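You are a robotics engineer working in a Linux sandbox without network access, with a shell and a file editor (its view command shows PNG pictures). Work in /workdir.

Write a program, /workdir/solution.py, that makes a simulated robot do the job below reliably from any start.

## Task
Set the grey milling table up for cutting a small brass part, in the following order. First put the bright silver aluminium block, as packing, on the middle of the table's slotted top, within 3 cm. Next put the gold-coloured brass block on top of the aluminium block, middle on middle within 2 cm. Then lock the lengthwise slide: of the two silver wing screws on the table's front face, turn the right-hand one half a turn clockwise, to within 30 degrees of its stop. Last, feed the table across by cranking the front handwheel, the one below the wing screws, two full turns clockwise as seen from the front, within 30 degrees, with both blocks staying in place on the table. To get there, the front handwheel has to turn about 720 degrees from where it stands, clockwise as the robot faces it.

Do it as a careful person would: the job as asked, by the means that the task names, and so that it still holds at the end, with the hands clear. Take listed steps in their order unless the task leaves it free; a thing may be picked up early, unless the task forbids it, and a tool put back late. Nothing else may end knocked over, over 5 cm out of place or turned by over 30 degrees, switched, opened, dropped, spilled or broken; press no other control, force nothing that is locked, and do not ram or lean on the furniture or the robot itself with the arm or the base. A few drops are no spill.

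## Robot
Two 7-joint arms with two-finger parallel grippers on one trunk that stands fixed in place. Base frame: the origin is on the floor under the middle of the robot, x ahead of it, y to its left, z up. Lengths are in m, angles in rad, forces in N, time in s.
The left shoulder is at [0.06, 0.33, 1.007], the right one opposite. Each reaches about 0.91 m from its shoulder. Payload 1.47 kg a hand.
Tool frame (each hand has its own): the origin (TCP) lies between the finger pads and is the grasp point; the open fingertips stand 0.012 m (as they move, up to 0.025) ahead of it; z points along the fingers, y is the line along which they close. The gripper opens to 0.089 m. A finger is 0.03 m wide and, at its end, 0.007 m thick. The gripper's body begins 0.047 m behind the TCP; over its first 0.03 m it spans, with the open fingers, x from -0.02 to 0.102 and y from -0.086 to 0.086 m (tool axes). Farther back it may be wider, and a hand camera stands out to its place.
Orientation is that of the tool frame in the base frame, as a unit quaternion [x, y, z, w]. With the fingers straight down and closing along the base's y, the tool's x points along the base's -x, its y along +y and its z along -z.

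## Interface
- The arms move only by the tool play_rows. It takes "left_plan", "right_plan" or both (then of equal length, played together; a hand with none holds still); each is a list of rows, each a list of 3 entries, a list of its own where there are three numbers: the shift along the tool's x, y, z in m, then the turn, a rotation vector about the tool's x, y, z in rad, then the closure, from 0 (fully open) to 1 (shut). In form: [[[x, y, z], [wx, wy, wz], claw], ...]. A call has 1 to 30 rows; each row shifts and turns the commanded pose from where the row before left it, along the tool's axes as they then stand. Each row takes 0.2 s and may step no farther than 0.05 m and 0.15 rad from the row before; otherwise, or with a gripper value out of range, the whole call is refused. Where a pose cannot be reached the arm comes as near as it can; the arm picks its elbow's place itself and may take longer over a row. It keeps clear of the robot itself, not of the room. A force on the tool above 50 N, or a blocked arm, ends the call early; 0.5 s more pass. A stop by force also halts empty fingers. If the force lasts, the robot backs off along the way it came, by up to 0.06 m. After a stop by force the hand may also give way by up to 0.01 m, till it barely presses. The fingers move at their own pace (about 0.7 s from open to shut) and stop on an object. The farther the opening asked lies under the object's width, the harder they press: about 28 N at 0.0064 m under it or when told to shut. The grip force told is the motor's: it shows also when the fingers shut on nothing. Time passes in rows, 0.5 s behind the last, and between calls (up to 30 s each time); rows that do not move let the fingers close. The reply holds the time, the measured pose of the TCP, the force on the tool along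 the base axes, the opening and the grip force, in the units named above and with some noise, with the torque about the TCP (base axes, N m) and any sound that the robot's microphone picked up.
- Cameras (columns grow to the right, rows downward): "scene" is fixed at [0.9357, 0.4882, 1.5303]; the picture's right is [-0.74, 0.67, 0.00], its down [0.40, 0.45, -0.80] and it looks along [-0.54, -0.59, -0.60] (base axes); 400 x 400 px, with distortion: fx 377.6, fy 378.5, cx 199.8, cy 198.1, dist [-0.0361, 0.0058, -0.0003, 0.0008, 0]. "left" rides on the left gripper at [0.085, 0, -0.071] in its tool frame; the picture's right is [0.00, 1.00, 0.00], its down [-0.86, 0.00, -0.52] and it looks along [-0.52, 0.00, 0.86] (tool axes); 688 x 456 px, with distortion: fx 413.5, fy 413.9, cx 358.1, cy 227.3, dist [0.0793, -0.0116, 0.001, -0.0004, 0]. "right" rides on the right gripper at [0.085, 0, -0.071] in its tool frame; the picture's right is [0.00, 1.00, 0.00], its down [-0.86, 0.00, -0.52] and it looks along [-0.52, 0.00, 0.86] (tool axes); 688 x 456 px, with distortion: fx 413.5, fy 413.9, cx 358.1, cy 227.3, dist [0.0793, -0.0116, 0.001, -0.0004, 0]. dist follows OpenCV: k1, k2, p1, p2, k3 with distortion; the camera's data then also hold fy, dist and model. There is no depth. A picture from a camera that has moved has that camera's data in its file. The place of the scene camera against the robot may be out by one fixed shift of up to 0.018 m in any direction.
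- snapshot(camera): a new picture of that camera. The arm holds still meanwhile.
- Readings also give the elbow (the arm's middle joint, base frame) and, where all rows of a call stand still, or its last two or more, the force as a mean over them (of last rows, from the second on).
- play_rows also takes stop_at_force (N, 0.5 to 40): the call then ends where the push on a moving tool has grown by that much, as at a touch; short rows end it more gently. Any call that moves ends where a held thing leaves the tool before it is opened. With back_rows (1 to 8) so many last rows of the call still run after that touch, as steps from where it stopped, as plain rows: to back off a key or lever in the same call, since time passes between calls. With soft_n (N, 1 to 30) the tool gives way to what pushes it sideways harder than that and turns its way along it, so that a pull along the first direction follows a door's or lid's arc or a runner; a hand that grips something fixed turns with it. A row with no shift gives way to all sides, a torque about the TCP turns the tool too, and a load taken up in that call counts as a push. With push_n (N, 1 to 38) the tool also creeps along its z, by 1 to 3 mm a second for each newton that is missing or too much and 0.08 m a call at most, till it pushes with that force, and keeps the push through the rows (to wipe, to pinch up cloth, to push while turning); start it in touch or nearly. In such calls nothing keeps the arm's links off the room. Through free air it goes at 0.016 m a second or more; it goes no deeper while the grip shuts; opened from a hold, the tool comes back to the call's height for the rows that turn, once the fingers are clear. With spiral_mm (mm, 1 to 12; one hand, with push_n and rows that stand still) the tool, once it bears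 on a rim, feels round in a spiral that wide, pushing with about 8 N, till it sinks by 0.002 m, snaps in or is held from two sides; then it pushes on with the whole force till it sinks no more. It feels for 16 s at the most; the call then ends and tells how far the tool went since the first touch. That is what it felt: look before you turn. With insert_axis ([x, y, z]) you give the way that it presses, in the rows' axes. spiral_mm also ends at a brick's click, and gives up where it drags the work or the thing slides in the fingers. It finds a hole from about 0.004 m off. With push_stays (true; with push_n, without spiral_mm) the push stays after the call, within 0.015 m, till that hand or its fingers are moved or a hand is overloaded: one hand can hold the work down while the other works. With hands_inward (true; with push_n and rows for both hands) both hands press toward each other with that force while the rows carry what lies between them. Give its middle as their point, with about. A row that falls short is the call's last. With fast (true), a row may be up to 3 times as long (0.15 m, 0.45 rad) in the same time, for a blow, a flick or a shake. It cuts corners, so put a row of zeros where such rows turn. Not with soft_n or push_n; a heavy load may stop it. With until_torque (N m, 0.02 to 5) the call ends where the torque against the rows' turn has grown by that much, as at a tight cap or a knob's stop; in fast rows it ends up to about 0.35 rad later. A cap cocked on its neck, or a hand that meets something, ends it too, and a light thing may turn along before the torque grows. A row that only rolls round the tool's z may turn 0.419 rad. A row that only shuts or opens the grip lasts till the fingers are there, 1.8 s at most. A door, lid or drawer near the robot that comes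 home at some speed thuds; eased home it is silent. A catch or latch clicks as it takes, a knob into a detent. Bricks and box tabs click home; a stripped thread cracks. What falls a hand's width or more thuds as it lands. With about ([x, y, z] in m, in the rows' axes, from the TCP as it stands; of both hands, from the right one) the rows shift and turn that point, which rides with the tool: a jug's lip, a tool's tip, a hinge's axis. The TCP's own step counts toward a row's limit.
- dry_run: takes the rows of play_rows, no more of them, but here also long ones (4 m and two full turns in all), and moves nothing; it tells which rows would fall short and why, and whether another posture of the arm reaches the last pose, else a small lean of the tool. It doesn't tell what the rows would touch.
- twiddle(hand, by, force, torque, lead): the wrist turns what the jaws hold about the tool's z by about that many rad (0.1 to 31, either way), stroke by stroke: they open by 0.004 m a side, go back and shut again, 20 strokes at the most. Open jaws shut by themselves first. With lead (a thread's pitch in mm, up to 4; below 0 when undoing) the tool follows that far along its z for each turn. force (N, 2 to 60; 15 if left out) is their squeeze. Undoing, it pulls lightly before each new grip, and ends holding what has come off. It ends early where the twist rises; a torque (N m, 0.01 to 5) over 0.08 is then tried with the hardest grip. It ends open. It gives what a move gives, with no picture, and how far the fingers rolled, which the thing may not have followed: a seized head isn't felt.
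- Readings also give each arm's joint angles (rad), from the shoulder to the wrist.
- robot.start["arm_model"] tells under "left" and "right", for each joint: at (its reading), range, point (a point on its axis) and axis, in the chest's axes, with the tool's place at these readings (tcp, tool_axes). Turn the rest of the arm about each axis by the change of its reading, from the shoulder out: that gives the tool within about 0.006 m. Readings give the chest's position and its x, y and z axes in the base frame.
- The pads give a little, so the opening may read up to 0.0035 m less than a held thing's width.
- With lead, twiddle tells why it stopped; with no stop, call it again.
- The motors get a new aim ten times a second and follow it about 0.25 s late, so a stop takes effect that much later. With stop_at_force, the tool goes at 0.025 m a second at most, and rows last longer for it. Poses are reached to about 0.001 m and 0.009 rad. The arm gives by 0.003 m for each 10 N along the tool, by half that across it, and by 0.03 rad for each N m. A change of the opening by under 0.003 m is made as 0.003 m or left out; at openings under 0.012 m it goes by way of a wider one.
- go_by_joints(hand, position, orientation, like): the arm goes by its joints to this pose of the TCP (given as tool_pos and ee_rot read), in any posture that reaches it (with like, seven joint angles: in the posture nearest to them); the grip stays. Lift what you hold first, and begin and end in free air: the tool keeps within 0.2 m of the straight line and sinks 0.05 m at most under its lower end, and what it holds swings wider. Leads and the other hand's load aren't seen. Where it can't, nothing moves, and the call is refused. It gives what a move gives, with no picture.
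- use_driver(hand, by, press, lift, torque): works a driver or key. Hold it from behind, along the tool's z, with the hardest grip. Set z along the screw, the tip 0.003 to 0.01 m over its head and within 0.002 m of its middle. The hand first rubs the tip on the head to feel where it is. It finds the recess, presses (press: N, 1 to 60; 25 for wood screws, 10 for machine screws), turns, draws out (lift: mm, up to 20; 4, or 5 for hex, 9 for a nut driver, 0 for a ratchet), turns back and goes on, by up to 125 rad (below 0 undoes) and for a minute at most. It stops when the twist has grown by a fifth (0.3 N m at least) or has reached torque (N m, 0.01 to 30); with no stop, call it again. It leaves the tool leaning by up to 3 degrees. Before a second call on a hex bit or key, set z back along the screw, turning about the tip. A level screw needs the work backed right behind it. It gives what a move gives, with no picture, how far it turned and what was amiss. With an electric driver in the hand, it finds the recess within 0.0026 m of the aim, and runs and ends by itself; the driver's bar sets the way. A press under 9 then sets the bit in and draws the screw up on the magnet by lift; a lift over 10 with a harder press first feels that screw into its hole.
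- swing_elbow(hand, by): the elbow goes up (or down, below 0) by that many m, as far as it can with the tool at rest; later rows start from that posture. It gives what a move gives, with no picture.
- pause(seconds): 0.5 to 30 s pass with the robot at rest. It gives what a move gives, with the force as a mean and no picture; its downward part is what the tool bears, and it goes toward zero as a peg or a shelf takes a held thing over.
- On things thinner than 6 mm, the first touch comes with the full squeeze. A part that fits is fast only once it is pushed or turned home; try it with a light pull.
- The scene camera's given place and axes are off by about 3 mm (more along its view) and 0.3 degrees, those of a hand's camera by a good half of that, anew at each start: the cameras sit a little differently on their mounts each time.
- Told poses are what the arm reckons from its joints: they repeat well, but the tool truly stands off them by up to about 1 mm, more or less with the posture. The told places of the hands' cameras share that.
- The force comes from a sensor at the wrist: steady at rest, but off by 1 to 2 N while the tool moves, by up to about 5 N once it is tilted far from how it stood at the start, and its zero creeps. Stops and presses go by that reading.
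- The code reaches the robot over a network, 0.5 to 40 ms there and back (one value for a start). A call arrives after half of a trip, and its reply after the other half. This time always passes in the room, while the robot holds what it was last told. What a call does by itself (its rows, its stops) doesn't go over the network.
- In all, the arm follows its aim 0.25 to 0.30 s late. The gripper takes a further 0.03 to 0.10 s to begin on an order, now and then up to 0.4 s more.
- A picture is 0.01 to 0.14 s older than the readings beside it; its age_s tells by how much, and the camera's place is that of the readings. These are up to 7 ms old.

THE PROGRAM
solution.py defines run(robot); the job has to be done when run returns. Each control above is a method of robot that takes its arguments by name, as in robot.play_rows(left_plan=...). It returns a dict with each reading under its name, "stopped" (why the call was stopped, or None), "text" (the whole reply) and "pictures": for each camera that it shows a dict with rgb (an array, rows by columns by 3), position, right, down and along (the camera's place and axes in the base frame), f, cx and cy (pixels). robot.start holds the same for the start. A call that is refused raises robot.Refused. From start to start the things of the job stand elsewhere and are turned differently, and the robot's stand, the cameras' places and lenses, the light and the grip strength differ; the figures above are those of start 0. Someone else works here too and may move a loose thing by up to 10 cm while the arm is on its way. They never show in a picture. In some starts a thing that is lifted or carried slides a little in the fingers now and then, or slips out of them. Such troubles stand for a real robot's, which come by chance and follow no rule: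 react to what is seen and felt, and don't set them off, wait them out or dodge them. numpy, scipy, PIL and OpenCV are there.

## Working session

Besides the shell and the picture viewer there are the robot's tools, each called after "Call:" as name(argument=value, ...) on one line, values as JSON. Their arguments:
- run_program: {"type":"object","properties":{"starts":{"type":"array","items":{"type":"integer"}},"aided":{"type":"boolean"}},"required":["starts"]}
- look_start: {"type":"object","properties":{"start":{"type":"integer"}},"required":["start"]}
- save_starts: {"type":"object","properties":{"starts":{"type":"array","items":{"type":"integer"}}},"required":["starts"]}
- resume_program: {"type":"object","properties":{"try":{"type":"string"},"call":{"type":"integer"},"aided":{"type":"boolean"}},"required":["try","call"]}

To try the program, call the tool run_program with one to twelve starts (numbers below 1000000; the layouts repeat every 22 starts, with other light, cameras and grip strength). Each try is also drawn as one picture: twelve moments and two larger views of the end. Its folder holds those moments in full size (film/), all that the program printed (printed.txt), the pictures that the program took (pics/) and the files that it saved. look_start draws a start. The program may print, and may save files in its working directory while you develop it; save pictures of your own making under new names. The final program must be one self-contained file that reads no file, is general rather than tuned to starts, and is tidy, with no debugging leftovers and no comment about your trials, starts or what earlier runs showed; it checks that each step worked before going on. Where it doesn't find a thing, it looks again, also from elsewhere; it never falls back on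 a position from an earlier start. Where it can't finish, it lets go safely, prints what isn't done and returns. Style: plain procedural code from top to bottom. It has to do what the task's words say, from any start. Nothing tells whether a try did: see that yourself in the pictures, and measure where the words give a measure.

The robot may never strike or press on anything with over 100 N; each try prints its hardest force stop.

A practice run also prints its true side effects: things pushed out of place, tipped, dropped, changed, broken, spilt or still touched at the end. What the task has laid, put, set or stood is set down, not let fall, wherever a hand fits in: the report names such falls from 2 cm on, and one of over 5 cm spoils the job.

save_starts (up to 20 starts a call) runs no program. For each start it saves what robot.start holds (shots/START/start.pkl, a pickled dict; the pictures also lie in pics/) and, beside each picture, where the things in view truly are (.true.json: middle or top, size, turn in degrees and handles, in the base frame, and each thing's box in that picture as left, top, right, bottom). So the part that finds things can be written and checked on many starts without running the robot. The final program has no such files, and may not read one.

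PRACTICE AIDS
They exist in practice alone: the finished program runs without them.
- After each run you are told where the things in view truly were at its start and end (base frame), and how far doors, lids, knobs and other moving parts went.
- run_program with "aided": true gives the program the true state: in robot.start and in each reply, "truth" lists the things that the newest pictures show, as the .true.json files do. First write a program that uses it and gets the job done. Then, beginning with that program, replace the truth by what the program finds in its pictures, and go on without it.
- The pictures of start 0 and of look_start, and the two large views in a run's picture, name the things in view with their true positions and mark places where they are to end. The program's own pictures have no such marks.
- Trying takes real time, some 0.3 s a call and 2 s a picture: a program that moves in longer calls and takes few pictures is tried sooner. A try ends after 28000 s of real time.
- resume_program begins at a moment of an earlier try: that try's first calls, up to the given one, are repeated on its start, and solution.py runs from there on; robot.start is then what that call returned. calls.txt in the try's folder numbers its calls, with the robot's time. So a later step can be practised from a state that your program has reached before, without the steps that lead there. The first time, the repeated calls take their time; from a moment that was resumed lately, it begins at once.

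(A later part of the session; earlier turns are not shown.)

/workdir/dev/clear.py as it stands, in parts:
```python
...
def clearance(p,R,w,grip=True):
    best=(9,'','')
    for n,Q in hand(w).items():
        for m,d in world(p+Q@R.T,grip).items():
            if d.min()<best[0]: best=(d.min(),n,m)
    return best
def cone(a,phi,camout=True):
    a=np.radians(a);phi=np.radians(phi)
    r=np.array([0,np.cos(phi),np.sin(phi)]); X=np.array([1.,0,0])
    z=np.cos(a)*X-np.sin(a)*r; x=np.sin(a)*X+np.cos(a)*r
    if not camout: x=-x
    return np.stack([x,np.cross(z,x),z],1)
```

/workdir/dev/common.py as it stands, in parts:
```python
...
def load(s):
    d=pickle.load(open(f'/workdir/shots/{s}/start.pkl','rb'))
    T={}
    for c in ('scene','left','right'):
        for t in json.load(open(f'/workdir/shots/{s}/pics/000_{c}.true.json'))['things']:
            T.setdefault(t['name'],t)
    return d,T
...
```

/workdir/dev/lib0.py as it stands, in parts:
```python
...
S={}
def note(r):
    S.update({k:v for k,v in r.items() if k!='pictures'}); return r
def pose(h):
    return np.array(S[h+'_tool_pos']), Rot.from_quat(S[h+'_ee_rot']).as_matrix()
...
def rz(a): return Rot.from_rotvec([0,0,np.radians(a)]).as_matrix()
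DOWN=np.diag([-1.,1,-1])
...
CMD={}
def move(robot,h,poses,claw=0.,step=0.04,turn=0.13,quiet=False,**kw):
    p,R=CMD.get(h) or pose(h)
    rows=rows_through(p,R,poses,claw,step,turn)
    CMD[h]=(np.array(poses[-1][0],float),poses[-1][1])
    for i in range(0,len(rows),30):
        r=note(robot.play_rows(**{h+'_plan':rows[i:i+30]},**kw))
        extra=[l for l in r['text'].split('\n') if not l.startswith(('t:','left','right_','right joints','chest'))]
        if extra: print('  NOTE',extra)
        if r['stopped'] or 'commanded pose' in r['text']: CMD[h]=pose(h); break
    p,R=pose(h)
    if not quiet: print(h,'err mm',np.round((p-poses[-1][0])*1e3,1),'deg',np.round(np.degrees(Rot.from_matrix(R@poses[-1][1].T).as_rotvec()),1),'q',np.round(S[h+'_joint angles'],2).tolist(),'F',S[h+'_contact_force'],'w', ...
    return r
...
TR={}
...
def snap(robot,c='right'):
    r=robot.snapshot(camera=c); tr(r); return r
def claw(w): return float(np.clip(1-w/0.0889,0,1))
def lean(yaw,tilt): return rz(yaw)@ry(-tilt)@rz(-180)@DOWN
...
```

```bash
cd /workdir; ls runs/003_start0/pics runs/004_start0/pics runs/007_start0/pics | head -120; ls view; cat runs/007_start0/calls.txt | tail -70 | head -30
```

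```text
runs/003_start0/pics:
000_left.json
000_left.png
000_right.json
000_right.png
000_scene.json
000_scene.png
003_right.json
003_right.png
006_right.json
006_right.png
008_right.json
008_right.png
010_right.json
010_right.png
013_right.json
013_right.png
015_right.json
015_right.png
018_right.json
018_right.png
020_right.json
020_right.png
023_right.json
023_right.png
025_right.json
025_right.png
027_right.json
027_right.png
028_left.json
028_left.png
029_scene.json
029_scene.png

runs/004_start0/pics:
000_left.json
000_left.png
000_right.json
000_right.png
000_scene.json
000_scene.png
005_right.json
005_right.png
007_right.json
007_right.png
010_right.json
010_right.png
012_right.json
012_right.png
014_right.json
014_right.png
017_right.json
017_right.png
019_right.json
019_right.png
026_left.json
026_left.png
027_right.json
027_right.png
031_left.json
031_left.png
032_right.json
032_right.png
035_left.json
035_left.png
036_right.json
036_right.png
040_left.json
040_left.png
043_left.json
043_left.png
046_left.json
046_left.png

runs/007_start0/pics:
134_right.json
134_right.png
139_left.json
139_left.png
142_left.json
142_left.png
146_left.json
146_left.png
149_left.json
149_left.png
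152_left.json
152_left.png
155_left.json
155_left.png
159_left.json
159_left.png
162_left.json
162_left.png
165_left.json
165_left.png
169_left.json
169_left.png
172_left.json
172_left.png
175_left.json
175_left.png
178_left.json
178_left.png
182_left.json
182_left.png
185_left.json
185_left.png
188_left.json
188_left.png
191_left.json
191_left.png
195_left.json
195_left.png
198_left.json
198_left.png
a.png
b.png
m_left.png
m_right.png
m_scene.png
102 101.6 s play_rows
103 102.7 s pause
104 102.7 s snapshot
105 103.9 s play_rows
106 105.0 s pause
107 105.0 s snapshot
108 107.2 s play_rows
109 108.3 s pause
110 108.3 s snapshot
111 109.0 s play_rows
112 110.9 s play_rows
113 110.9 s snapshot
114 113.5 s play_rows
115 119.4 s play_rows
116 120.9 s play_rows
117 121.0 s snapshot
118 122.5 s play_rows
119 123.6 s pause
120 123.6 s snapshot
121 125.0 s play_rows
122 126.1 s pause
123 126.1 s snapshot
124 127.4 s play_rows
125 128.5 s pause
126 128.5 s snapshot
127 129.5 s play_rows
128 130.6 s pause
129 130.6 s snapshot
130 131.5 s play_rows
131 132.6 s pause
```

View /workdir/start0/pics/000_scene.png

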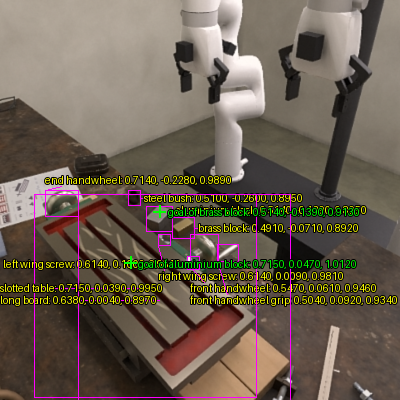

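```bash
cd /workdir; cat dev/mont.py; python dev/mont.py view/m1.png 2 runs/003_start0/pics/{006,010,015,020}_right.png runs/007_start0/pics/{139,142}_left.png
```

```text
import sys
from PIL import Image
out=sys.argv[1]; n=int(sys.argv[2]); fs=sys.argv[3:]
ims=[Image.open(f).convert('RGB') for f in fs]
w=max(i.width for i in ims); h=max(i.height for i in ims)
W=Image.new('RGB',(w*n,h*((len(ims)+n-1)//n)))
for i,im in enumerate(ims): W.paste(im,((i%n)*w,(i//n)*h))
W.save(out)
```

View /workdir/view/m1.png

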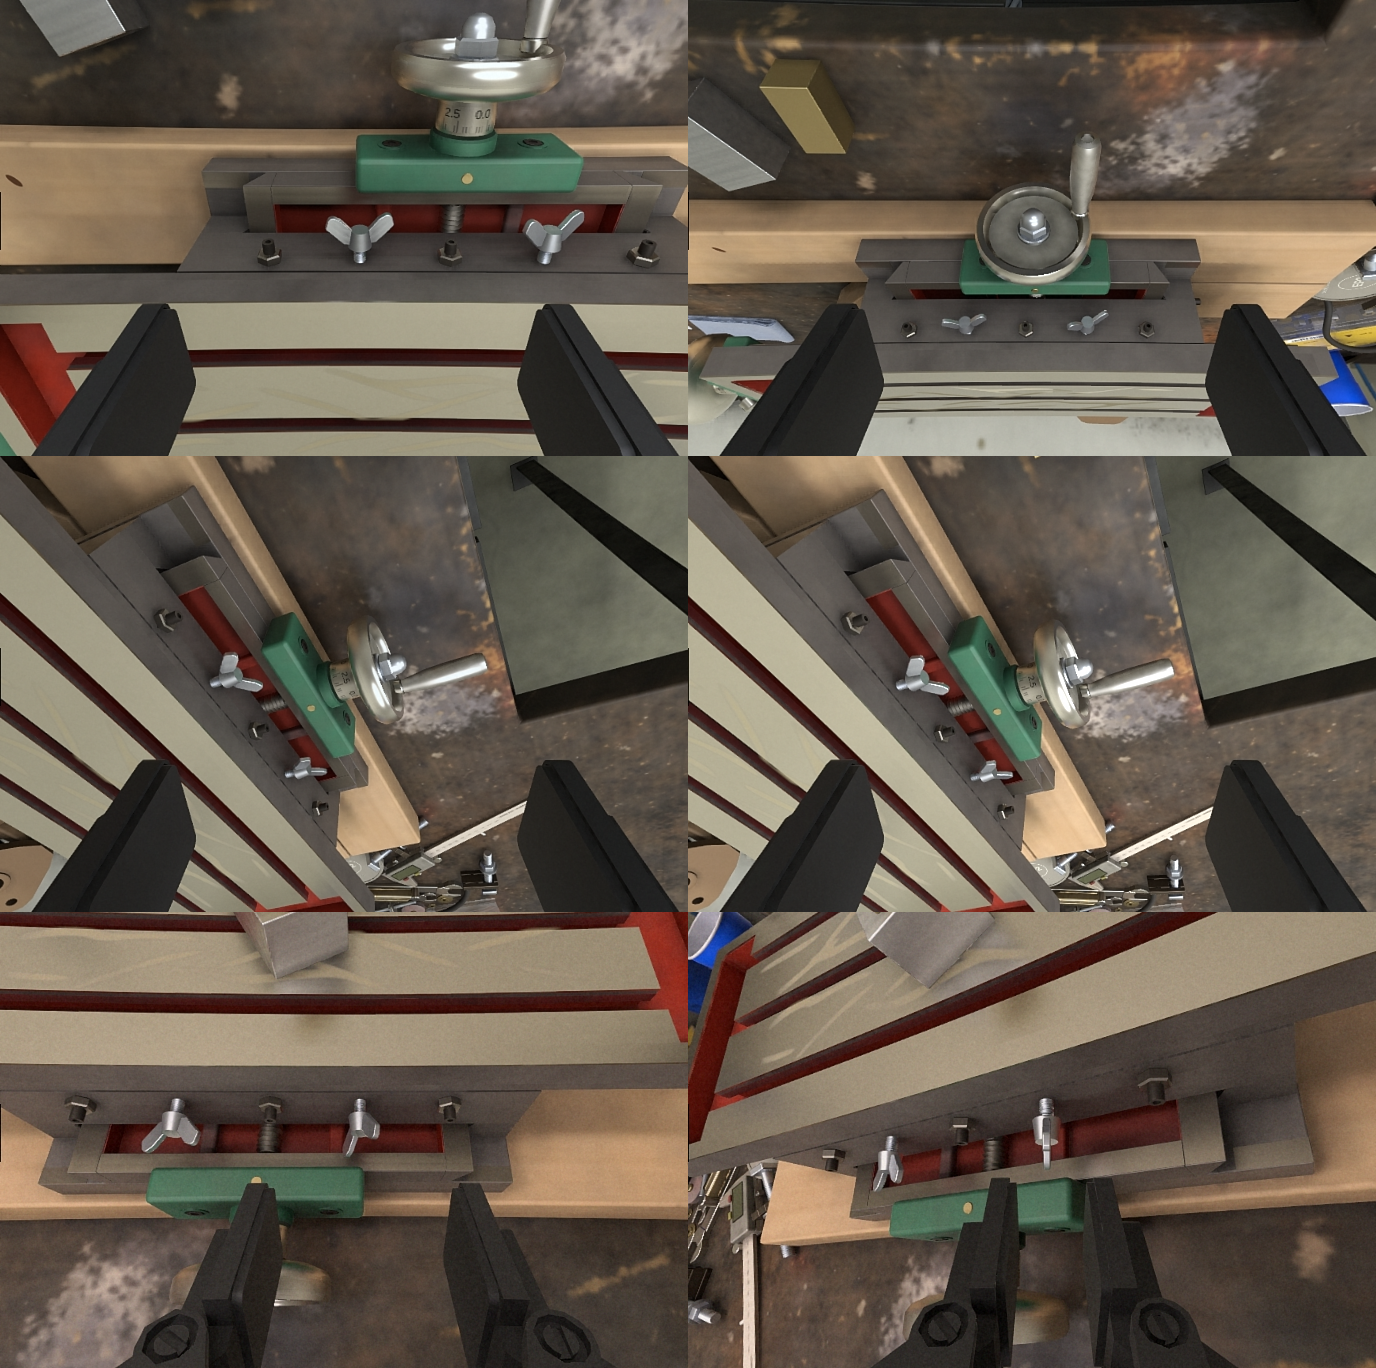

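```bash
cd /workdir/dev; cat > c2.py <<'E'
from clear import *
import clear, functools
clear.hand=functools.lru_cache(None)(clear.hand)
s=np.array([0.629,0.009,0.981])
def at(a,phi,depth,rad):
    R=cone(a,phi); f=np.radians(phi)
    return s+[depth,rad*np.cos(f),rad*np.sin(f)]-R[:,2]*0.025,R
for w in (0.012,0.02,0.034):
  print('w',w)
  phis=range(30,211,15)
  print(' '*22,' '.join(f'{p:9d}' for p in phis))
  for a,depth,rad in [(25,-0.013,0),(30,-0.013,0),(35,-0.013,0),(35,-0.012,0.002),(40,-0.013,0),(45,-0.014,0),(50,-0.015,0)]:
    out=[]
    for phi in phis:
        c,n,m=clearance(*at(a,phi,depth,rad),w); out.append(f'{c*1e3:4.1f}{n[0]}{m[:3]:>4}')
    print(f'a{a} d{depth} r{rad:5.3f}    ',' '.join(out))
E
python c2.py
```

```text
w 0.012
                              30        45        60        75        90       105       120       135       150       165       180       195       210
a25 d-0.013 r0.000     -14.6f hub -9.4b whe -8.9b whe -5.3b whe  4.8b whe  4.6f gre  3.1f gre  0.8f gre  0.0f gre  0.8f gre -2.0f gre -3.0f gre -4.0f gre
a30 d-0.013 r0.000     -14.1f hub -9.0b whe -9.0b whe -2.3b whe  5.0f tab  5.0f tab  3.7f gre  1.5f gre  0.3f gre  1.2f gre -1.3f gre -3.0f gre -4.6b ben
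a35 d-0.013 r0.000     -12.3f hub -9.3b whe -7.7b whe  3.8f gre  3.8f tab  3.8f tab  3.8f sad  2.2f gre  0.6f gre  1.3f gre  0.2f gre -2.9f gre -12.2c boa
a35 d-0.012 r0.002     -10.6f hub -9.4b whe -8.5b whe  2.8f tab  2.8f tab  2.8f tab  2.8f sad  2.8f sad  2.0f gre  2.1f gre  1.6f gre -1.8f gre -13.2c boa
a40 d-0.013 r0.000     -9.7b hub -9.2b whe -4.5b whe  2.7f sad  2.7f tab  2.7f sad  2.7f sad  2.6f gre  1.2f gre  1.6f gre  0.5f gre -2.1f gre -17.4c boa
a45 d-0.014 r0.000     -9.4b whe -8.2b whe  1.3b whe  2.7f sad  2.7f tab  2.7f sad  2.7f sad  2.4f gre  1.0f gre -0.8c tab -0.8c tab -1.9f gre -20.2b ben
a50 d-0.015 r0.000     -8.5b whe -6.4b whe  1.8f gre  2.7f sad  2.7f tab  2.7f sad  2.7f sad  1.9f gre  0.6f gre -9.1c tab -5.0c tab -1.2f gre -25.1w ben
w 0.02
                              30        45        60        75        90       105       120       135       150       165       180       195       210
a25 d-0.013 r0.000     -13.9f hub -9.4b whe -8.9b whe -5.3b whe  4.8b whe  6.2f tab  3.2f gre  0.5f gre -1.5f gre -2.6f gre -2.0f gre -6.4f gre -6.9f gre
a30 d-0.013 r0.000     -13.8f hub -9.0b whe -9.0b whe -2.3b whe  5.0f tab  5.0f sad  3.8f gre  1.3f gre -0.7f gre -2.4f gre -1.3f gre -4.8f gre -7.0f gre
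a35 d-0.013 r0.000     -12.6f hub -9.3b whe -7.7b whe  3.0f gre  3.8f tab  3.8f sad  3.8f sad  2.1f gre  0.2f gre -2.0f gre -1.0f gre -3.7f gre -12.2c boa
a35 d-0.012 r0.002     -11.2f hub -9.4b whe -8.5b whe  2.8f tab  2.8f tab  2.8f tab  2.8f sad  2.8f sad  1.6f gre -0.7f gre -1.0f gre -2.0f gre -13.2c boa
a40 d-0.013 r0.000     -9.7b hub -9.2b whe -4.5b whe  2.7f sad  2.7f tab  2.7f sad  2.7f sad  2.5f gre  0.5f gre -1.9f gre -1.0f gre -2.7f gre -17.4c boa
a45 d-0.014 r0.000     -9.4b whe -8.2b whe  0.9f gre  2.7f sad  2.7f tab  2.7f sad  2.7f sad  2.3f gre  0.5f gre -1.9f gre -1.0f gre -1.9f gre -20.2b ben
a50 d-0.015 r0.000     -8.5b whe -6.4b whe  0.5f gre  2.4f gre  2.7f tab  2.7f sad  2.7f sad  1.8f gre  0.4f gre -9.1c tab -5.0c tab -2.4f dov -25.1w ben
w 0.034
                              30        45        60        75        90       105       120       135       150       165       180       195       210
a25 d-0.013 r0.000     -14.7f hub -9.5f whe -8.9b whe -5.3b whe  4.8b whe  6.9f sad  2.7f dov -0.0f dov -0.9f dov -4.1f gre -7.6f gre -7.2f gre -9.0f gre
a30 d-0.013 r0.000     -14.3f hub -9.0b whe -9.0b whe -2.3b whe  5.6f tab  5.6f sad  3.3f dov  0.5f dov -0.5f dov -3.0f gre -6.5f gre -7.2f gre -8.8f gre
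a35 d-0.013 r0.000     -13.4f hub -9.3b whe -7.7b whe  1.6f gre  4.4f tab  4.4f sad  4.0f dov  1.0f dov -0.1f dov -1.9f gre -5.2f gre -7.0f gre -12.2c boa
a35 d-0.012 r0.002     -12.5f hub -9.4b whe -8.5b whe  3.4f sad  3.4f tab  3.4f sad  3.4f sad  2.5f dov  0.9f dov -1.6f dov -3.7f gre -7.1f gre -13.2c boa
a40 d-0.013 r0.000     -10.2f hub -9.2b whe -4.5b whe  2.2f gre  3.3f tab  3.3f sad  3.3f sad  1.7f dov  0.3f dov -1.8f gre -4.0f gre -7.1f gre -17.4c boa
a45 d-0.014 r0.000     -9.4b whe -8.2b whe -1.1f gre  1.9f gre  3.2f tab  3.2f sad  3.2f sad  2.4f dov  0.7f gre -1.6f gre -3.9f gre -7.2f dov -20.2b ben
a50 d-0.015 r0.000     -8.5b whe -6.4b whe -1.3f gre  1.3f gre  3.2f tab  3.2f sad  3.2f sad  3.1f dov  0.4f gre -9.1c tab -5.0c tab -7.3f dov -25.1w ben
```

```bash
cd /workdir; cat dev/lib0.py > solution.py; cat >> solution.py <<'E'
def run(robot):
    note(robot.start)
    H='left'
    move(robot,'right',[([0.40,-0.35,1.15],lean(20,45))],0.)
    move(robot,H,[([0.36,0.3,1.22],rz(90)@DOWN),([0.45,0.15,1.15],lean(0,40))],claw(0.05))
    s=np.array([0.629,0.009,0.981])
    def at(a,phi,depth,rad,lead=0):
        R=cone(a,phi); f=np.radians(phi)
        return s+[depth,rad*np.cos(f)-lead*np.sin(f),rad*np.sin(f)+lead*np.cos(f)]-R[:,2]*0.025,R
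    bias=[0,0]
    def tq(phi,zero=False):
        note(robot.pause(seconds=0.6)); F=np.array(S[H+'_contact_force']); T=np.array(S[H+'_ft_torque']); p,R=pose(H)
        if zero: bias[:]=[F,T]
        F=F-bias[0];T=T-bias[1]
        snap(robot,H)
        print('  phi',phi,'now',TR['right wing screw']['now'],'Taxis %.3f'%(T+np.cross(p-s,F))[0],'Ftool',np.round(R.T@F,1),'w',S[H+'_gripper_width'],S[H+'_grip_force'],'q',np.round(S[H+'_joint angles'],2).tolist())
    a,depth,rad=35,-0.013,0.001
    p,R=at(a,120,depth,rad)
    move(robot,H,[(p-R[:,2]*0.04,R)],claw(0.022)); tq(120,True)
    move(robot,H,[(p,R)],claw(0.022),step=0.01); tq(120)
    move(robot,H,[(p,R)]*3,1.); tq(120)
    for phi in range(130,196,5):
        r=move(robot,H,[at(a,phi,depth,rad)],1.,turn=0.045,quiet=True); tq(phi)
        if r['stopped'] or np.linalg.norm(S[H+'_contact_force'])>30: break
    move(robot,H,[at(a,phi-18,depth,rad)],1.,turn=0.045); tq(phi)
    move(robot,H,[CMD[H]]*3,claw(0.014)); tq(phi)
    p,R=CMD[H]; move(robot,H,[(p-R[:,2]*0.04,R)],claw(0.014)); tq(phi)
E
```

```text
(no output)
```

Call:
resume_program(try="runs/006_start0", call=113, aided=true)

```text
start 0: the program ran to its end; ended at 165 s after 62 calls; force stops 0; side effects: none; picture: runs/008_start0/film.png
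truly, at the start (base frame, m): aluminium block middle [0.514, -0.139, 0.895], turned -71.0 degrees; slotted table top top [0.715, 0.047, 1.012], turned -90.0 degrees; brass block middle [0.491, -0.071, 0.892], turned -90.0 degrees; right wing screw middle [0.614, 0.009, 0.981], turned to 0.0 degrees (shut 0.0, open 180.0); front handwheel middle [0.547, 0.061, 0.946], turned to -0.1 degrees (shut 0.0, open 360.0); steel bush middle [0.51, -0.26, 0.895], turned -90.0 degrees; front handwheel grip middle [0.504, 0.092, 0.934], turned to 0.0 degrees (shut 0.0, open 360.0); left wing screw middle [0.614, 0.1, 0.981], turned to 0.0 degrees (shut 0.0, open 180.0); end handwheel middle [0.714, -0.228, 0.989], turned to 0.0 degrees (shut 0.0, open 360.0); long board middle [0.638, 0.004, 0.897], turned -90.0 degrees; slotted table middle [0.715, 0.039, 0.995], slid to -0.0 (shut -0.095, open 0.115)
truly, at the end (base frame, m): aluminium block middle [0.714, 0.047, 1.027], turned -61.0 degrees; slotted table top top [0.715, 0.047, 1.012], turned -90.0 degrees; brass block middle [0.715, 0.047, 1.055], turned -60.0 degrees; right wing screw middle [0.614, 0.009, 0.981], turned to 167.8 degrees (shut 0.0, open 180.0); front handwheel middle [0.547, 0.061, 0.946], turned to -0.3 degrees (shut 0.0, open 360.0); long board middle [0.638, 0.004, 0.897], turned -90.0 degrees; left wing screw middle [0.614, 0.1, 0.981], turned to 0.0 degrees (shut 0.0, open 180.0); front handwheel grip middle [0.504, 0.091, 0.934], turned to 0.0 degrees (shut 0.0, open 360.0); slotted table middle [0.715, 0.038, 0.995], slid to -0.0 (shut -0.095, open 0.115); cross slide table middle [0.693, 0.055, 0.94], turned -90.0 degrees; saddle middle [0.714, 0.055, 0.966], slid to -0.0 (shut -0.025, open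 0.075); mitred board middle [0.726, 0.082, 0.897], turned -90.0 degrees; end handwheel middle [0.715, -0.228, 0.989], turned to 0.1 degrees (shut 0.0, open 360.0); steel bush middle [0.51, -0.26, 0.895], turned -90.0 degrees; wide bench drawer middle [0.641, -0.168, 0.768], slid to 0.0 (shut 0.0, open 0.3); small engine muffler middle [0.515, -0.482, 0.903], turned -118.0 degrees
truly, parts that move: right wing screw turns from 0 (shut) to 180 (open) degrees: 0 at the start, 0 to 167.8 on the way, 167.8 at the end; front handwheel turns from 0 (shut) to 360 (open) degrees: -0.1 at the start, -0.3 to -0.1 on the way, -0.3 at the end; front handwheel grip turns from 0 (shut) to 360 (open) degrees: 0 at the start, 0 to 0 on the way, 0 at the end; left wing screw turns from 0 (shut) to 180 (open) degrees: 0 at the start, 0 to 0 on the way, 0 at the end; end handwheel turns from 0 (shut) to 360 (open) degrees: 0 at the start, 0 to 0.1 on the way, 0.1 at the end; slotted table slides from -95 (shut) to 115 (open) mm: -0 at the start, -0 to -0 on the way, -0 at the end; saddle slides from -25 (shut) to 75 (open) mm: -0 at the start, -0 to -0 on the way, -0 at the end; narrow bench drawer slides from 0 (shut) to 300 (open) mm: 0 at the start, 0 to 0 on the way, 0 at the end
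.6
  phi 120 now 127.6 Taxis 0.046 Ftool [ 0.2 -1.  -0.2] w 0.0115 27.7 q [-1.3, -0.7, 1.84, 1.96, -0.56, 0.48, 0.98]
  phi 130 now 127.6 Taxis 0.085 Ftool [ 0.4 -1.   1.8] w 0.0112 28.1 q [-1.32, -0.76, 1.87, 1.9, -0.59, 0.58, 0.9]
  phi 135 now 127.6 Taxis -0.136 Ftool [ 1.4 -3.   1.1] w 0.0115 27.7 q [-1.32, -0.8, 1.88, 1.87, -0.6, 0.63, 0.86]
  phi 140 now 131.5 Taxis -0.434 Ftool [ 0.5 -2.2  2.2] w 0.0115 28.0 q [-1.33, -0.83, 1.9, 1.84, -0.61, 0.68, 0.82]
  phi 145 now 136.2 Taxis -0.443 Ftool [-1.6 -4.7 -0.1] w 0.0115 27.7 q [-1.34, -0.86, 1.91, 1.82, -0.62, 0.72, 0.78]
  phi 150 now 140.8 Taxis -0.447 Ftool [-2.2 -4.9 -0. ] w 0.0115 28.0 q [-1.35, -0.9, 1.92, 1.8, -0.63, 0.76, 0.74]
  phi 155 now 145.5 Taxis -0.496 Ftool [-2.2 -4.3 -0. ] w 0.0115 27.5 q [-1.35, -0.94, 1.92, 1.77, -0.65, 0.79, 0.7]
  phi 160 now 148.1 Taxis -0.486 Ftool [-0.1 -3.6  1.5] w 0.0123 27.7 q [-1.36, -0.97, 1.93, 1.76, -0.67, 0.82, 0.66]
  phi 165 now 150.7 Taxis -0.531 Ftool [-2.9 -5.  -0.2] w 0.0129 27.8 q [-1.36, -1.0, 1.93, 1.74, -0.69, 0.85, 0.62]
  phi 170 now 155.4 Taxis -0.543 Ftool [-2.7 -5.2  0.4] w 0.0133 28.0 q [-1.37, -1.02, 1.95, 1.73, -0.73, 0.88, 0.59]
  phi 175 now 160.2 Taxis -0.496 Ftool [-1.4 -4.8  2. ] w 0.0133 28.0 q [-1.37, -1.06, 1.96, 1.71, -0.75, 0.91, 0.56]
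  phi 180 now 164.1 Taxis -0.763 Ftool [-1.1 -4.   2.4] w 0.0133 27.8 q [-1.37, -1.09, 1.96, 1.7, -0.77, 0.93, 0.52]
  phi 185 now 165.9 Taxis -0.800 Ftool [ 1.5 -4.1  2.5] w 0.014 27.8 q [-1.37, -1.13, 1.96, 1.7, -0.8, 0.95, 0.48]
  phi 190 now 166.9 Taxis -0.802 Ftool [ 1.3 -5.5  0.8] w 0.0147 28.0 q [-1.37, -1.16, 1.96, 1.69, -0.82, 0.96, 0.45]
  phi 195 now 167.7 Taxis -0.634 Ftool [ 3.7 -6.9  1. ] w 0.0157 28.3 q [-1.37, -1.2, 1.96, 1.69, -0.86, 0.97, 0.41]
left err mm [-3.2 -7.8  4.4] deg [-0.3 -0.2 -0.8] q [-1.36, -1.07, 1.96, 1.7, -0.77, 0.92, 0.54] F [-3.7, -4.1, 7.7] w 0.0056 t 158.9
  phi 195 now 167.8 Taxis -0.254 Ftool [ 2.4 -8.3 -5.6] w 0.0056 27.6 q [-1.36, -1.07, 1.96, 1.7, -0.77, 0.92, 0.54]
left err mm [-3.4 -8.2  4.7] deg [-0.6 -0.1 -0.8] q [-1.36, -1.07, 1.96, 1.7, -0.76, 0.92, 0.53] F [-0.6, 0.9, -0.8] w 0.014 t 162.2
  phi 195 now 167.8 Taxis 0.013 Ftool [-0.7 -0.2 -0.2] w 0.014 0.0 q [-1.36, -1.07, 1.96, 1.7, -0.76, 0.92, 0.53]
left err mm [-0.9 -0.8 -0.6] deg [ 0.1 -0.  -0.4] q [-1.3, -1.08, 1.97, 1.71, -0.74, 0.99, 0.52] F [-0.6, 0.8, -0.4] w 0.014 t 164.4
  phi 195 now 167.8 Taxis 0.008 Ftool [-0.5 -0.3 -0.1] w 0.014 0.0 q [-1.3, -1.08, 1.97, 1.71, -0.74, 0.99, 0.52]
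```

```bash
cd /workdir; cat runs/008_start0/printed.txt | cut -c1-260; ls runs/008_start0/pics | grep png | tr '\n' ' '
```

```text
right err mm [-1.1  0.1  1. ] deg [-0.3 -0.  -0.4] q [0.56, -1.19, -0.49, 2.57, -0.42, 0.92, -0.06] F [0.3, -0.5, 0.1] w 0.0889 t 114.2
left err mm [-0.6 -0.3 -0.7] deg [-0.2 -0.1 -0.1] q [-0.02, -0.69, 0.44, 2.35, 0.01, 0.78, 0.42] F [0.0, 0.2, -0.6] w 0.05 t 119.9
left err mm [0.1 0.3 0.3] deg [ 0.2 -0.1  0.3] q [-1.16, -0.65, 1.78, 1.98, -0.58, 0.58, 0.99] F [0.0, 0.6, -0.3] w 0.022 t 121.7
  phi 120 now 127.6 Taxis 0.000 Ftool [0. 0. 0.] w 0.022 0.0 q [-1.16, -0.65, 1.77, 1.99, -0.58, 0.57, 0.99]
left err mm [-0.7 -0.4 -0.5] deg [ 0.3 -0.2  0. ] q [-1.3, -0.7, 1.84, 1.96, -0.56, 0.48, 0.98] F [-0.3, 0.4, -0.6] w 0.022 t 124.1
  phi 120 now 127.6 Taxis 0.023 Ftool [-0.   0.2 -0.1] w 0.022 0.1 q [-1.3, -0.7, 1.84, 1.96, -0.56, 0.48, 0.98]
left err mm [-0.5  0.5 -0.2] deg [ 0.2 -0.1 -0. ] q [-1.3, -0.7, 1.84, 1.96, -0.56, 0.48, 0.98] F [-0.2, 1.0, -0.1] w 0.0115 t 126.6
  phi 120 now 127.6 Taxis 0.046 Ftool [ 0.2 -1.  -0.2] w 0.0115 27.7 q [-1.3, -0.7, 1.84, 1.96, -0.56, 0.48, 0.98]
  phi 130 now 127.6 Taxis 0.085 Ftool [ 0.4 -1.   1.8] w 0.0112 28.1 q [-1.32, -0.76, 1.87, 1.9, -0.59, 0.58, 0.9]
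  phi 135 now 127.6 Taxis -0.136 Ftool [ 1.4 -3.   1.1] w 0.0115 27.7 q [-1.32, -0.8, 1.88, 1.87, -0.6, 0.63, 0.86]
  phi 140 now 131.5 Taxis -0.434 Ftool [ 0.5 -2.2  2.2] w 0.0115 28.0 q [-1.33, -0.83, 1.9, 1.84, -0.61, 0.68, 0.82]
  phi 145 now 136.2 Taxis -0.443 Ftool [-1.6 -4.7 -0.1] w 0.0115 27.7 q [-1.34, -0.86, 1.91, 1.82, -0.62, 0.72, 0.78]
  phi 150 now 140.8 Taxis -0.447 Ftool [-2.2 -4.9 -0. ] w 0.0115 28.0 q [-1.35, -0.9, 1.92, 1.8, -0.63, 0.76, 0.74]
  phi 155 now 145.5 Taxis -0.496 Ftool [-2.2 -4.3 -0. ] w 0.0115 27.5 q [-1.35, -0.94, 1.92, 1.77, -0.65, 0.79, 0.7]
  phi 160 now 148.1 Taxis -0.486 Ftool [-0.1 -3.6  1.5] w 0.0123 27.7 q [-1.36, -0.97, 1.93, 1.76, -0.67, 0.82, 0.66]
  phi 165 now 150.7 Taxis -0.531 Ftool [-2.9 -5.  -0.2] w 0.0129 27.8 q [-1.36, -1.0, 1.93, 1.74, -0.69, 0.85, 0.62]
  phi 170 now 155.4 Taxis -0.543 Ftool [-2.7 -5.2  0.4] w 0.0133 28.0 q [-1.37, -1.02, 1.95, 1.73, -0.73, 0.88, 0.59]
  phi 175 now 160.2 Taxis -0.496 Ftool [-1.4 -4.8  2. ] w 0.0133 28.0 q [-1.37, -1.06, 1.96, 1.71, -0.75, 0.91, 0.56]
  phi 180 now 164.1 Taxis -0.763 Ftool [-1.1 -4.   2.4] w 0.0133 27.8 q [-1.37, -1.09, 1.96, 1.7, -0.77, 0.93, 0.52]
  phi 185 now 165.9 Taxis -0.800 Ftool [ 1.5 -4.1  2.5] w 0.014 27.8 q [-1.37, -1.13, 1.96, 1.7, -0.8, 0.95, 0.48]
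  phi 190 now 166.9 Taxis -0.802 Ftool [ 1.3 -5.5  0.8] w 0.0147 28.0 q [-1.37, -1.16, 1.96, 1.69, -0.82, 0.96, 0.45]
  phi 195 now 167.7 Taxis -0.634 Ftool [ 3.7 -6.9  1. ] w 0.0157 28.3 q [-1.37, -1.2, 1.96, 1.69, -0.86, 0.97, 0.41]
left err mm [-3.2 -7.8  4.4] deg [-0.3 -0.2 -0.8] q [-1.36, -1.07, 1.96, 1.7, -0.77, 0.92, 0.54] F [-3.7, -4.1, 7.7] w 0.0056 t 158.9
  phi 195 now 167.8 Taxis -0.254 Ftool [ 2.4 -8.3 -5.6] w 0.0056 27.6 q [-1.36, -1.07, 1.96, 1.7, -0.77, 0.92, 0.54]
left err mm [-3.4 -8.2  4.7] deg [-0.6 -0.1 -0.8] q [-1.36, -1.07, 1.96, 1.7, -0.76, 0.92, 0.53] F [-0.6, 0.9, -0.8] w 0.014 t 162.2
  phi 195 now 167.8 Taxis 0.013 Ftool [-0.7 -0.2 -0.2] w 0.014 0.0 q [-1.36, -1.07, 1.96, 1.7, -0.76, 0.92, 0.53]
left err mm [-0.9 -0.8 -0.6] deg [ 0.1 -0.  -0.4] q [-1.3, -1.08, 1.97, 1.71, -0.74, 0.99, 0.52] F [-0.6, 0.8, -0.4] w 0.014 t 164.4
  phi 195 now 167.8 Taxis 0.008 Ftool [-0.5 -0.3 -0.1] w 0.014 0.0 q [-1.3, -1.08, 1.97, 1.71, -0.74, 0.99, 0.52]
135_right.png 141_left.png 144_left.png 148_left.png 151_left.png 154_left.png 158_left.png 161_left.png 164_left.png 167_left.png 171_left.png 174_left.png 177_left.png 180_left.png 184_left.png 187_left.png 190_left.png 193_left.png 197_left.png 200_left.png 203_left.png 
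```

```bash
cd /workdir; ls runs/008_start0; python - <<'E'
import json,numpy as np,glob
from scipy.spatial.transform import Rotation as Rot
import sys; sys.path.insert(0,'dev')
from clear import cone
s=np.array([0.629,0.009,0.981])
phis=[120,120,120]+list(range(130,196,5))+[177,177,177]
for f,phi in zip(sorted(glob.glob('runs/008_start0/pics/*_left.json'))[0:],phis):
    if 'true' in f: continue
    d=json.load(open(f)); pos=np.array(d['position']); y=np.array(d['right']); al=np.array(d['along']); dn=np.array(d['down'])
    z=0.856*al-0.517*dn; x=np.cross(y,z)
    p=pos-0.085*x+0.071*z
    R=cone(35,phi); fr=np.radians(phi); q=s+[-0.013,0.001*np.cos(fr),0.001*np.sin(fr)]-R[:,2]*0.025
    print(f[-13:],phi,np.round((p-q)*1e3,1))
E
python dev/mont.py view/m1.png 2 runs/008_start0/pics/{148,171,184,193,197,200}_left.png
```

```text
calls.txt
film
film.png
pics
printed.txt
solution.py
141_left.json 120 [-33.9 -11.9  20.2]
144_left.json 120 [-1.3  0.   0.1]
148_left.json 120 [-1.3  0.4  0.3]
151_left.json 130 [-1.3  0.2  0.6]
154_left.json 135 [-1.3  0.3  0.7]
158_left.json 140 [-1.2  0.2  1. ]
161_left.json 145 [-1.4  0.3  0.9]
164_left.json 150 [-1.2  0.2  1. ]
167_left.json 155 [-1.3  0.5  1.2]
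171_left.json 160 [-1.2  0.4  1.4]
174_left.json 165 [-1.4  0.4  2. ]
177_left.json 170 [-1.   0.2  2.1]
180_left.json 175 [-1.2  0.1  1.9]
184_left.json 180 [-1.4 -0.2  2.2]
187_left.json 185 [-1.2 -2.1  2.7]
190_left.json 190 [-1.3 -3.9  2.7]
193_left.json 195 [-1.6 -6.   2.3]
197_left.json 177 [-4.1 -7.8  4.8]
200_left.json 177 [-4.3 -8.3  5.1]
203_left.json 177 [-33.9 -23.6   1.2]
```

View /workdir/view/m1.png

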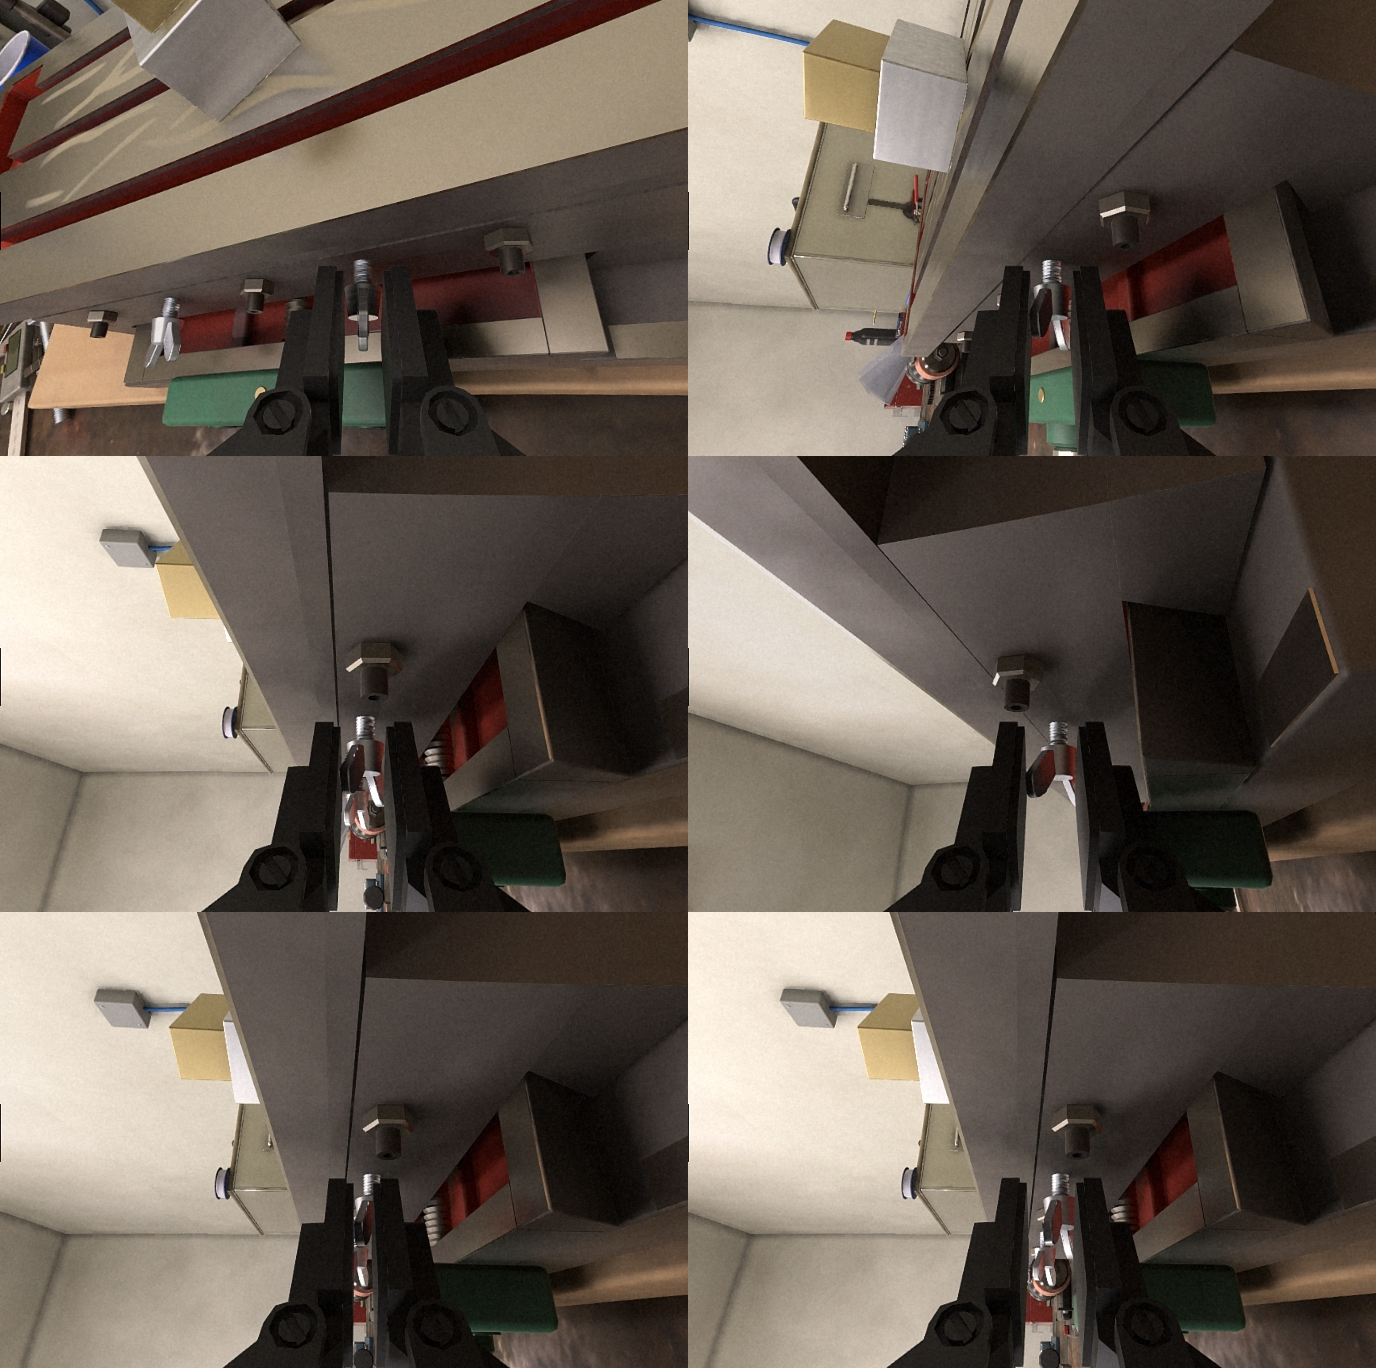

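```bash
cd /workdir; python - <<'E'
s=open('dev/lib0.py').read()
s=s.replace("""extra=[l for l in r['text'].split('\\n') if not l.startswith(('t:','left','right_','right joints','chest'))]""","""extra=[l for l in r['text'].split('\\n') if not l.startswith(('t:','left_','right_','right joints','left joints','chest'))]""")
open('dev/lib0.py','w').write(s)
t=open('solution.py').read()
t=s+t[t.index('def run(robot)'):]
t=t.replace("        snap(robot,H)\n        print('  phi',phi,'now',TR['right wing screw']['now'],","        print('  dev',np.round((p-CMD[H][0])*1e3,1),np.round(np.degrees(Rot.from_matrix(R@CMD[H][1].T).as_rotvec()),1),'phi',phi,")
t=t.replace("quiet=True); tq(phi)","quiet=False); print(r['text']) if phi==190 else 0; tq(phi)")
open('solution.py','w').write(t)
E
```

```text
(no output)
```

Call:
resume_program(try="runs/006_start0", call=113, aided=true)

```text
start 0: the program ran to its end; ended at 165 s after 42 calls; force stops 0; side effects: none; picture: runs/009_start0/film.png
truly, at the start (base frame, m): aluminium block middle [0.514, -0.139, 0.895], turned -71.0 degrees; slotted table top top [0.715, 0.047, 1.012], turned -90.0 degrees; brass block middle [0.491, -0.071, 0.892], turned -90.0 degrees; right wing screw middle [0.614, 0.009, 0.981], turned to 0.0 degrees (shut 0.0, open 180.0); front handwheel middle [0.547, 0.061, 0.946], turned to -0.1 degrees (shut 0.0, open 360.0); steel bush middle [0.51, -0.26, 0.895], turned -90.0 degrees; front handwheel grip middle [0.504, 0.092, 0.934], turned to 0.0 degrees (shut 0.0, open 360.0); left wing screw middle [0.614, 0.1, 0.981], turned to 0.0 degrees (shut 0.0, open 180.0); end handwheel middle [0.714, -0.228, 0.989], turned to 0.0 degrees (shut 0.0, open 360.0); long board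 middle [0.638, 0.004, 0.897], turned -90.0 degrees; slotted table middle [0.715, 0.039, 0.995], slid to -0.0 (shut -0.095, open 0.115)
truly, at the end (base frame, m): aluminium block middle [0.714, 0.047, 1.027], turned -61.0 degrees; slotted table top top [0.715, 0.047, 1.012], turned -90.0 degrees; brass block middle [0.715, 0.047, 1.055], turned -60.0 degrees; right wing screw middle [0.614, 0.009, 0.981], turned to 167.5 degrees (shut 0.0, open 180.0); front handwheel middle [0.547, 0.061, 0.946], turned to -0.3 degrees (shut 0.0, open 360.0); long board middle [0.638, 0.004, 0.897], turned -90.0 degrees; left wing screw middle [0.614, 0.1, 0.981], turned to 0.0 degrees (shut 0.0, open 180.0); front handwheel grip middle [0.504, 0.091, 0.934], turned to 0.0 degrees (shut 0.0, open 360.0); slotted table middle [0.715, 0.038, 0.995], slid to -0.0 (shut -0.095, open 0.115); cross slide table middle [0.693, 0.055, 0.94], turned -90.0 degrees; saddle middle [0.714, 0.055, 0.966], slid to -0.0 (shut -0.025, open 0.075); mitred board middle [0.726, 0.082, 0.897], turned -90.0 degrees; end handwheel middle [0.715, -0.228, 0.989], turned to 0.1 degrees (shut 0.0, open 360.0); steel bush middle [0.51, -0.26, 0.895], turned -90.0 degrees; wide bench drawer middle [0.641, -0.168, 0.768], slid to 0.0 (shut 0.0, open 0.3); narrow bench drawer middle [0.65, 0.152, 0.773], slid to 0.0 (shut 0.0, open 0.3)
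truly, parts that move: right wing screw turns from 0 (shut) to 180 (open) degrees: 0 at the start, 0 to 167.5 on the way, 167.5 at the end; front handwheel turns from 0 (shut) to 360 (open) degrees: -0.1 at the start, -0.3 to -0.1 on the way, -0.3 at the end; front handwheel grip turns from 0 (shut) to 360 (open) degrees: 0 at the start, 0 to 0 on the way, 0 at the end; left wing screw turns from 0 (shut) to 180 (open) degrees: 0 at the start, 0 to 0 on the way, 0 at the end; end handwheel turns from 0 (shut) to 360 (open) degrees: 0 at the start, 0 to 0.1 on the way, 0.1 at the end; slotted table slides from -95 (shut) to 115 (open) mm: -0 at the start, -0 to -0 on the way, -0 at the end; saddle slides from -25 (shut) to 75 (open) mm: -0 at the start, -0 to -0 on the way, -0 at the end; narrow bench drawer slides from 0 (shut) to 300 (open) mm: 0 at the start, 0 to 0 on the way, 0 at the end
, -0.77, 0.93, 0.52]
left err mm [-0.3 -1.8  2. ] deg [-1.6 -0.1 -0. ] q [-1.37, -1.13, 1.96, 1.7, -0.79, 0.94, 0.48] F [2.7, 0.3, 3.7] w 0.014 t 151.2
  dev [-0.3 -1.8  2. ] [-1.5 -0.2  0.1] phi 185 Taxis -0.814 Ftool [ 1.1 -4.3  2.4] w 0.014 28.2 q [-1.37, -1.13, 1.96, 1.7, -0.79, 0.94, 0.48]
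left err mm [-0.2 -3.6  2.2] deg [-1.6 -0.2 -0.1] q [-1.37, -1.16, 1.96, 1.69, -0.82, 0.96, 0.45] F [2.8, -1.7, 3.7] w 0.0147 t 153.3
t: 153.3
left_tool_pos: [0.5953, -0.0097, 0.9805]
left_ee_rot: [-0.579, 0.349, -0.304, 0.672]
left_contact_force: [2.8, -1.7, 3.7]
left_ft_torque: [-0.77, -0.04, -0.02]
left_gripper_width: 0.0147
left_grip_force: 28.0
left_joint angles: [-1.372, -1.161, 1.955, 1.689, -0.819, 0.958, 0.45]
left_elbow: [0.0529, 0.0489, 1.1059]
right_tool_pos: [0.399, -0.3497, 1.1506]
right_ee_rot: [0.91, 0.16, 0.378, -0.066]
right_contact_force: [0.2, -0.8, -0.4]
right_ft_torque: [0.1, -0.02, 0.08]
right_gripper_width: 0.0889
right_grip_force: 0.0
right_joint angles: [0.557, -1.194, -0.496, 2.573, -0.415, 0.916, -0.066]
right_elbow: [-0.144, -0.486, 1.1581]
left joints allow a turn about the tool's z of: [3.665, -3.316]
chest position: [0.0001, -0.0, 1.007]
chest axes: [[1.0, 0.0, 0.0], [0.0, 1.0, 0.0001], [0.0, -0.0001, 1.0]]
  dev [-0.2 -3.6  2.2] [-1.5 -0.2 -0.1] phi 190 Taxis -0.811 Ftool [ 2.7 -4.5  1.5] w 0.0147 28.2 q [-1.37, -1.16, 1.96, 1.69, -0.82, 0.96, 0.45]
left err mm [-0.7 -5.6  2. ] deg [-1.4 -0.2 -0.7] q [-1.36, -1.19, 1.95, 1.7, -0.86, 0.96, 0.42] F [3.2, -4.2, 5.0] w 0.0157 t 155.3
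  dev [-0.7 -5.6  1.9] [-1.3 -0.3 -0.7] phi 195 Taxis -0.780 Ftool [ 4.4 -6.8  1. ] w 0.0157 27.6 q [-1.36, -1.2, 1.95, 1.7, -0.86, 0.96, 0.42]
left err mm [-3.1 -7.3  4.2] deg [-0.5 -0.4 -0.7] q [-1.36, -1.08, 1.96, 1.7, -0.77, 0.92, 0.54] F [-4.0, -2.9, 8.0] w 0.0056 t 158.3
  dev [-3.1 -7.2  4.3] [-0.5 -0.4 -0.7] phi 195 Taxis -0.246 Ftool [ 0.6 -8.3 -5.3] w 0.0056 27.7 q [-1.36, -1.08, 1.96, 1.7, -0.77, 0.92, 0.54]
left err mm [-3.1 -7.3  4.3] deg [-0.7 -0.7 -0.5] q [-1.36, -1.08, 1.95, 1.7, -0.76, 0.92, 0.55] F [-0.5, 0.9, -0.5] w 0.014 t 161.6
  dev [-3.1 -7.3  4.4] [-0.7 -0.7 -0.5] phi 195 Taxis 0.017 Ftool [-0.8 -0.  -0.2] w 0.014 0.1 q [-1.36, -1.08, 1.95, 1.7, -0.76, 0.92, 0.55]
left err mm [-1.1  0.  -0.6] deg [-0.2 -0.1 -0. ] q [-1.3, -1.07, 1.97, 1.71, -0.73, 0.99, 0.52] F [-0.4, 1.4, -0.4] w 0.014 t 163.7
  dev [-1.1 -0.5 -0.5] [-0.2 -0.1 -0. ] phi 195 Taxis -0.023 Ftool [-1.  -0.3  0.2] w 0.014 0.1 q [-1.3, -1.07, 1.97, 1.7, -0.73, 1.0, 0.52]
```

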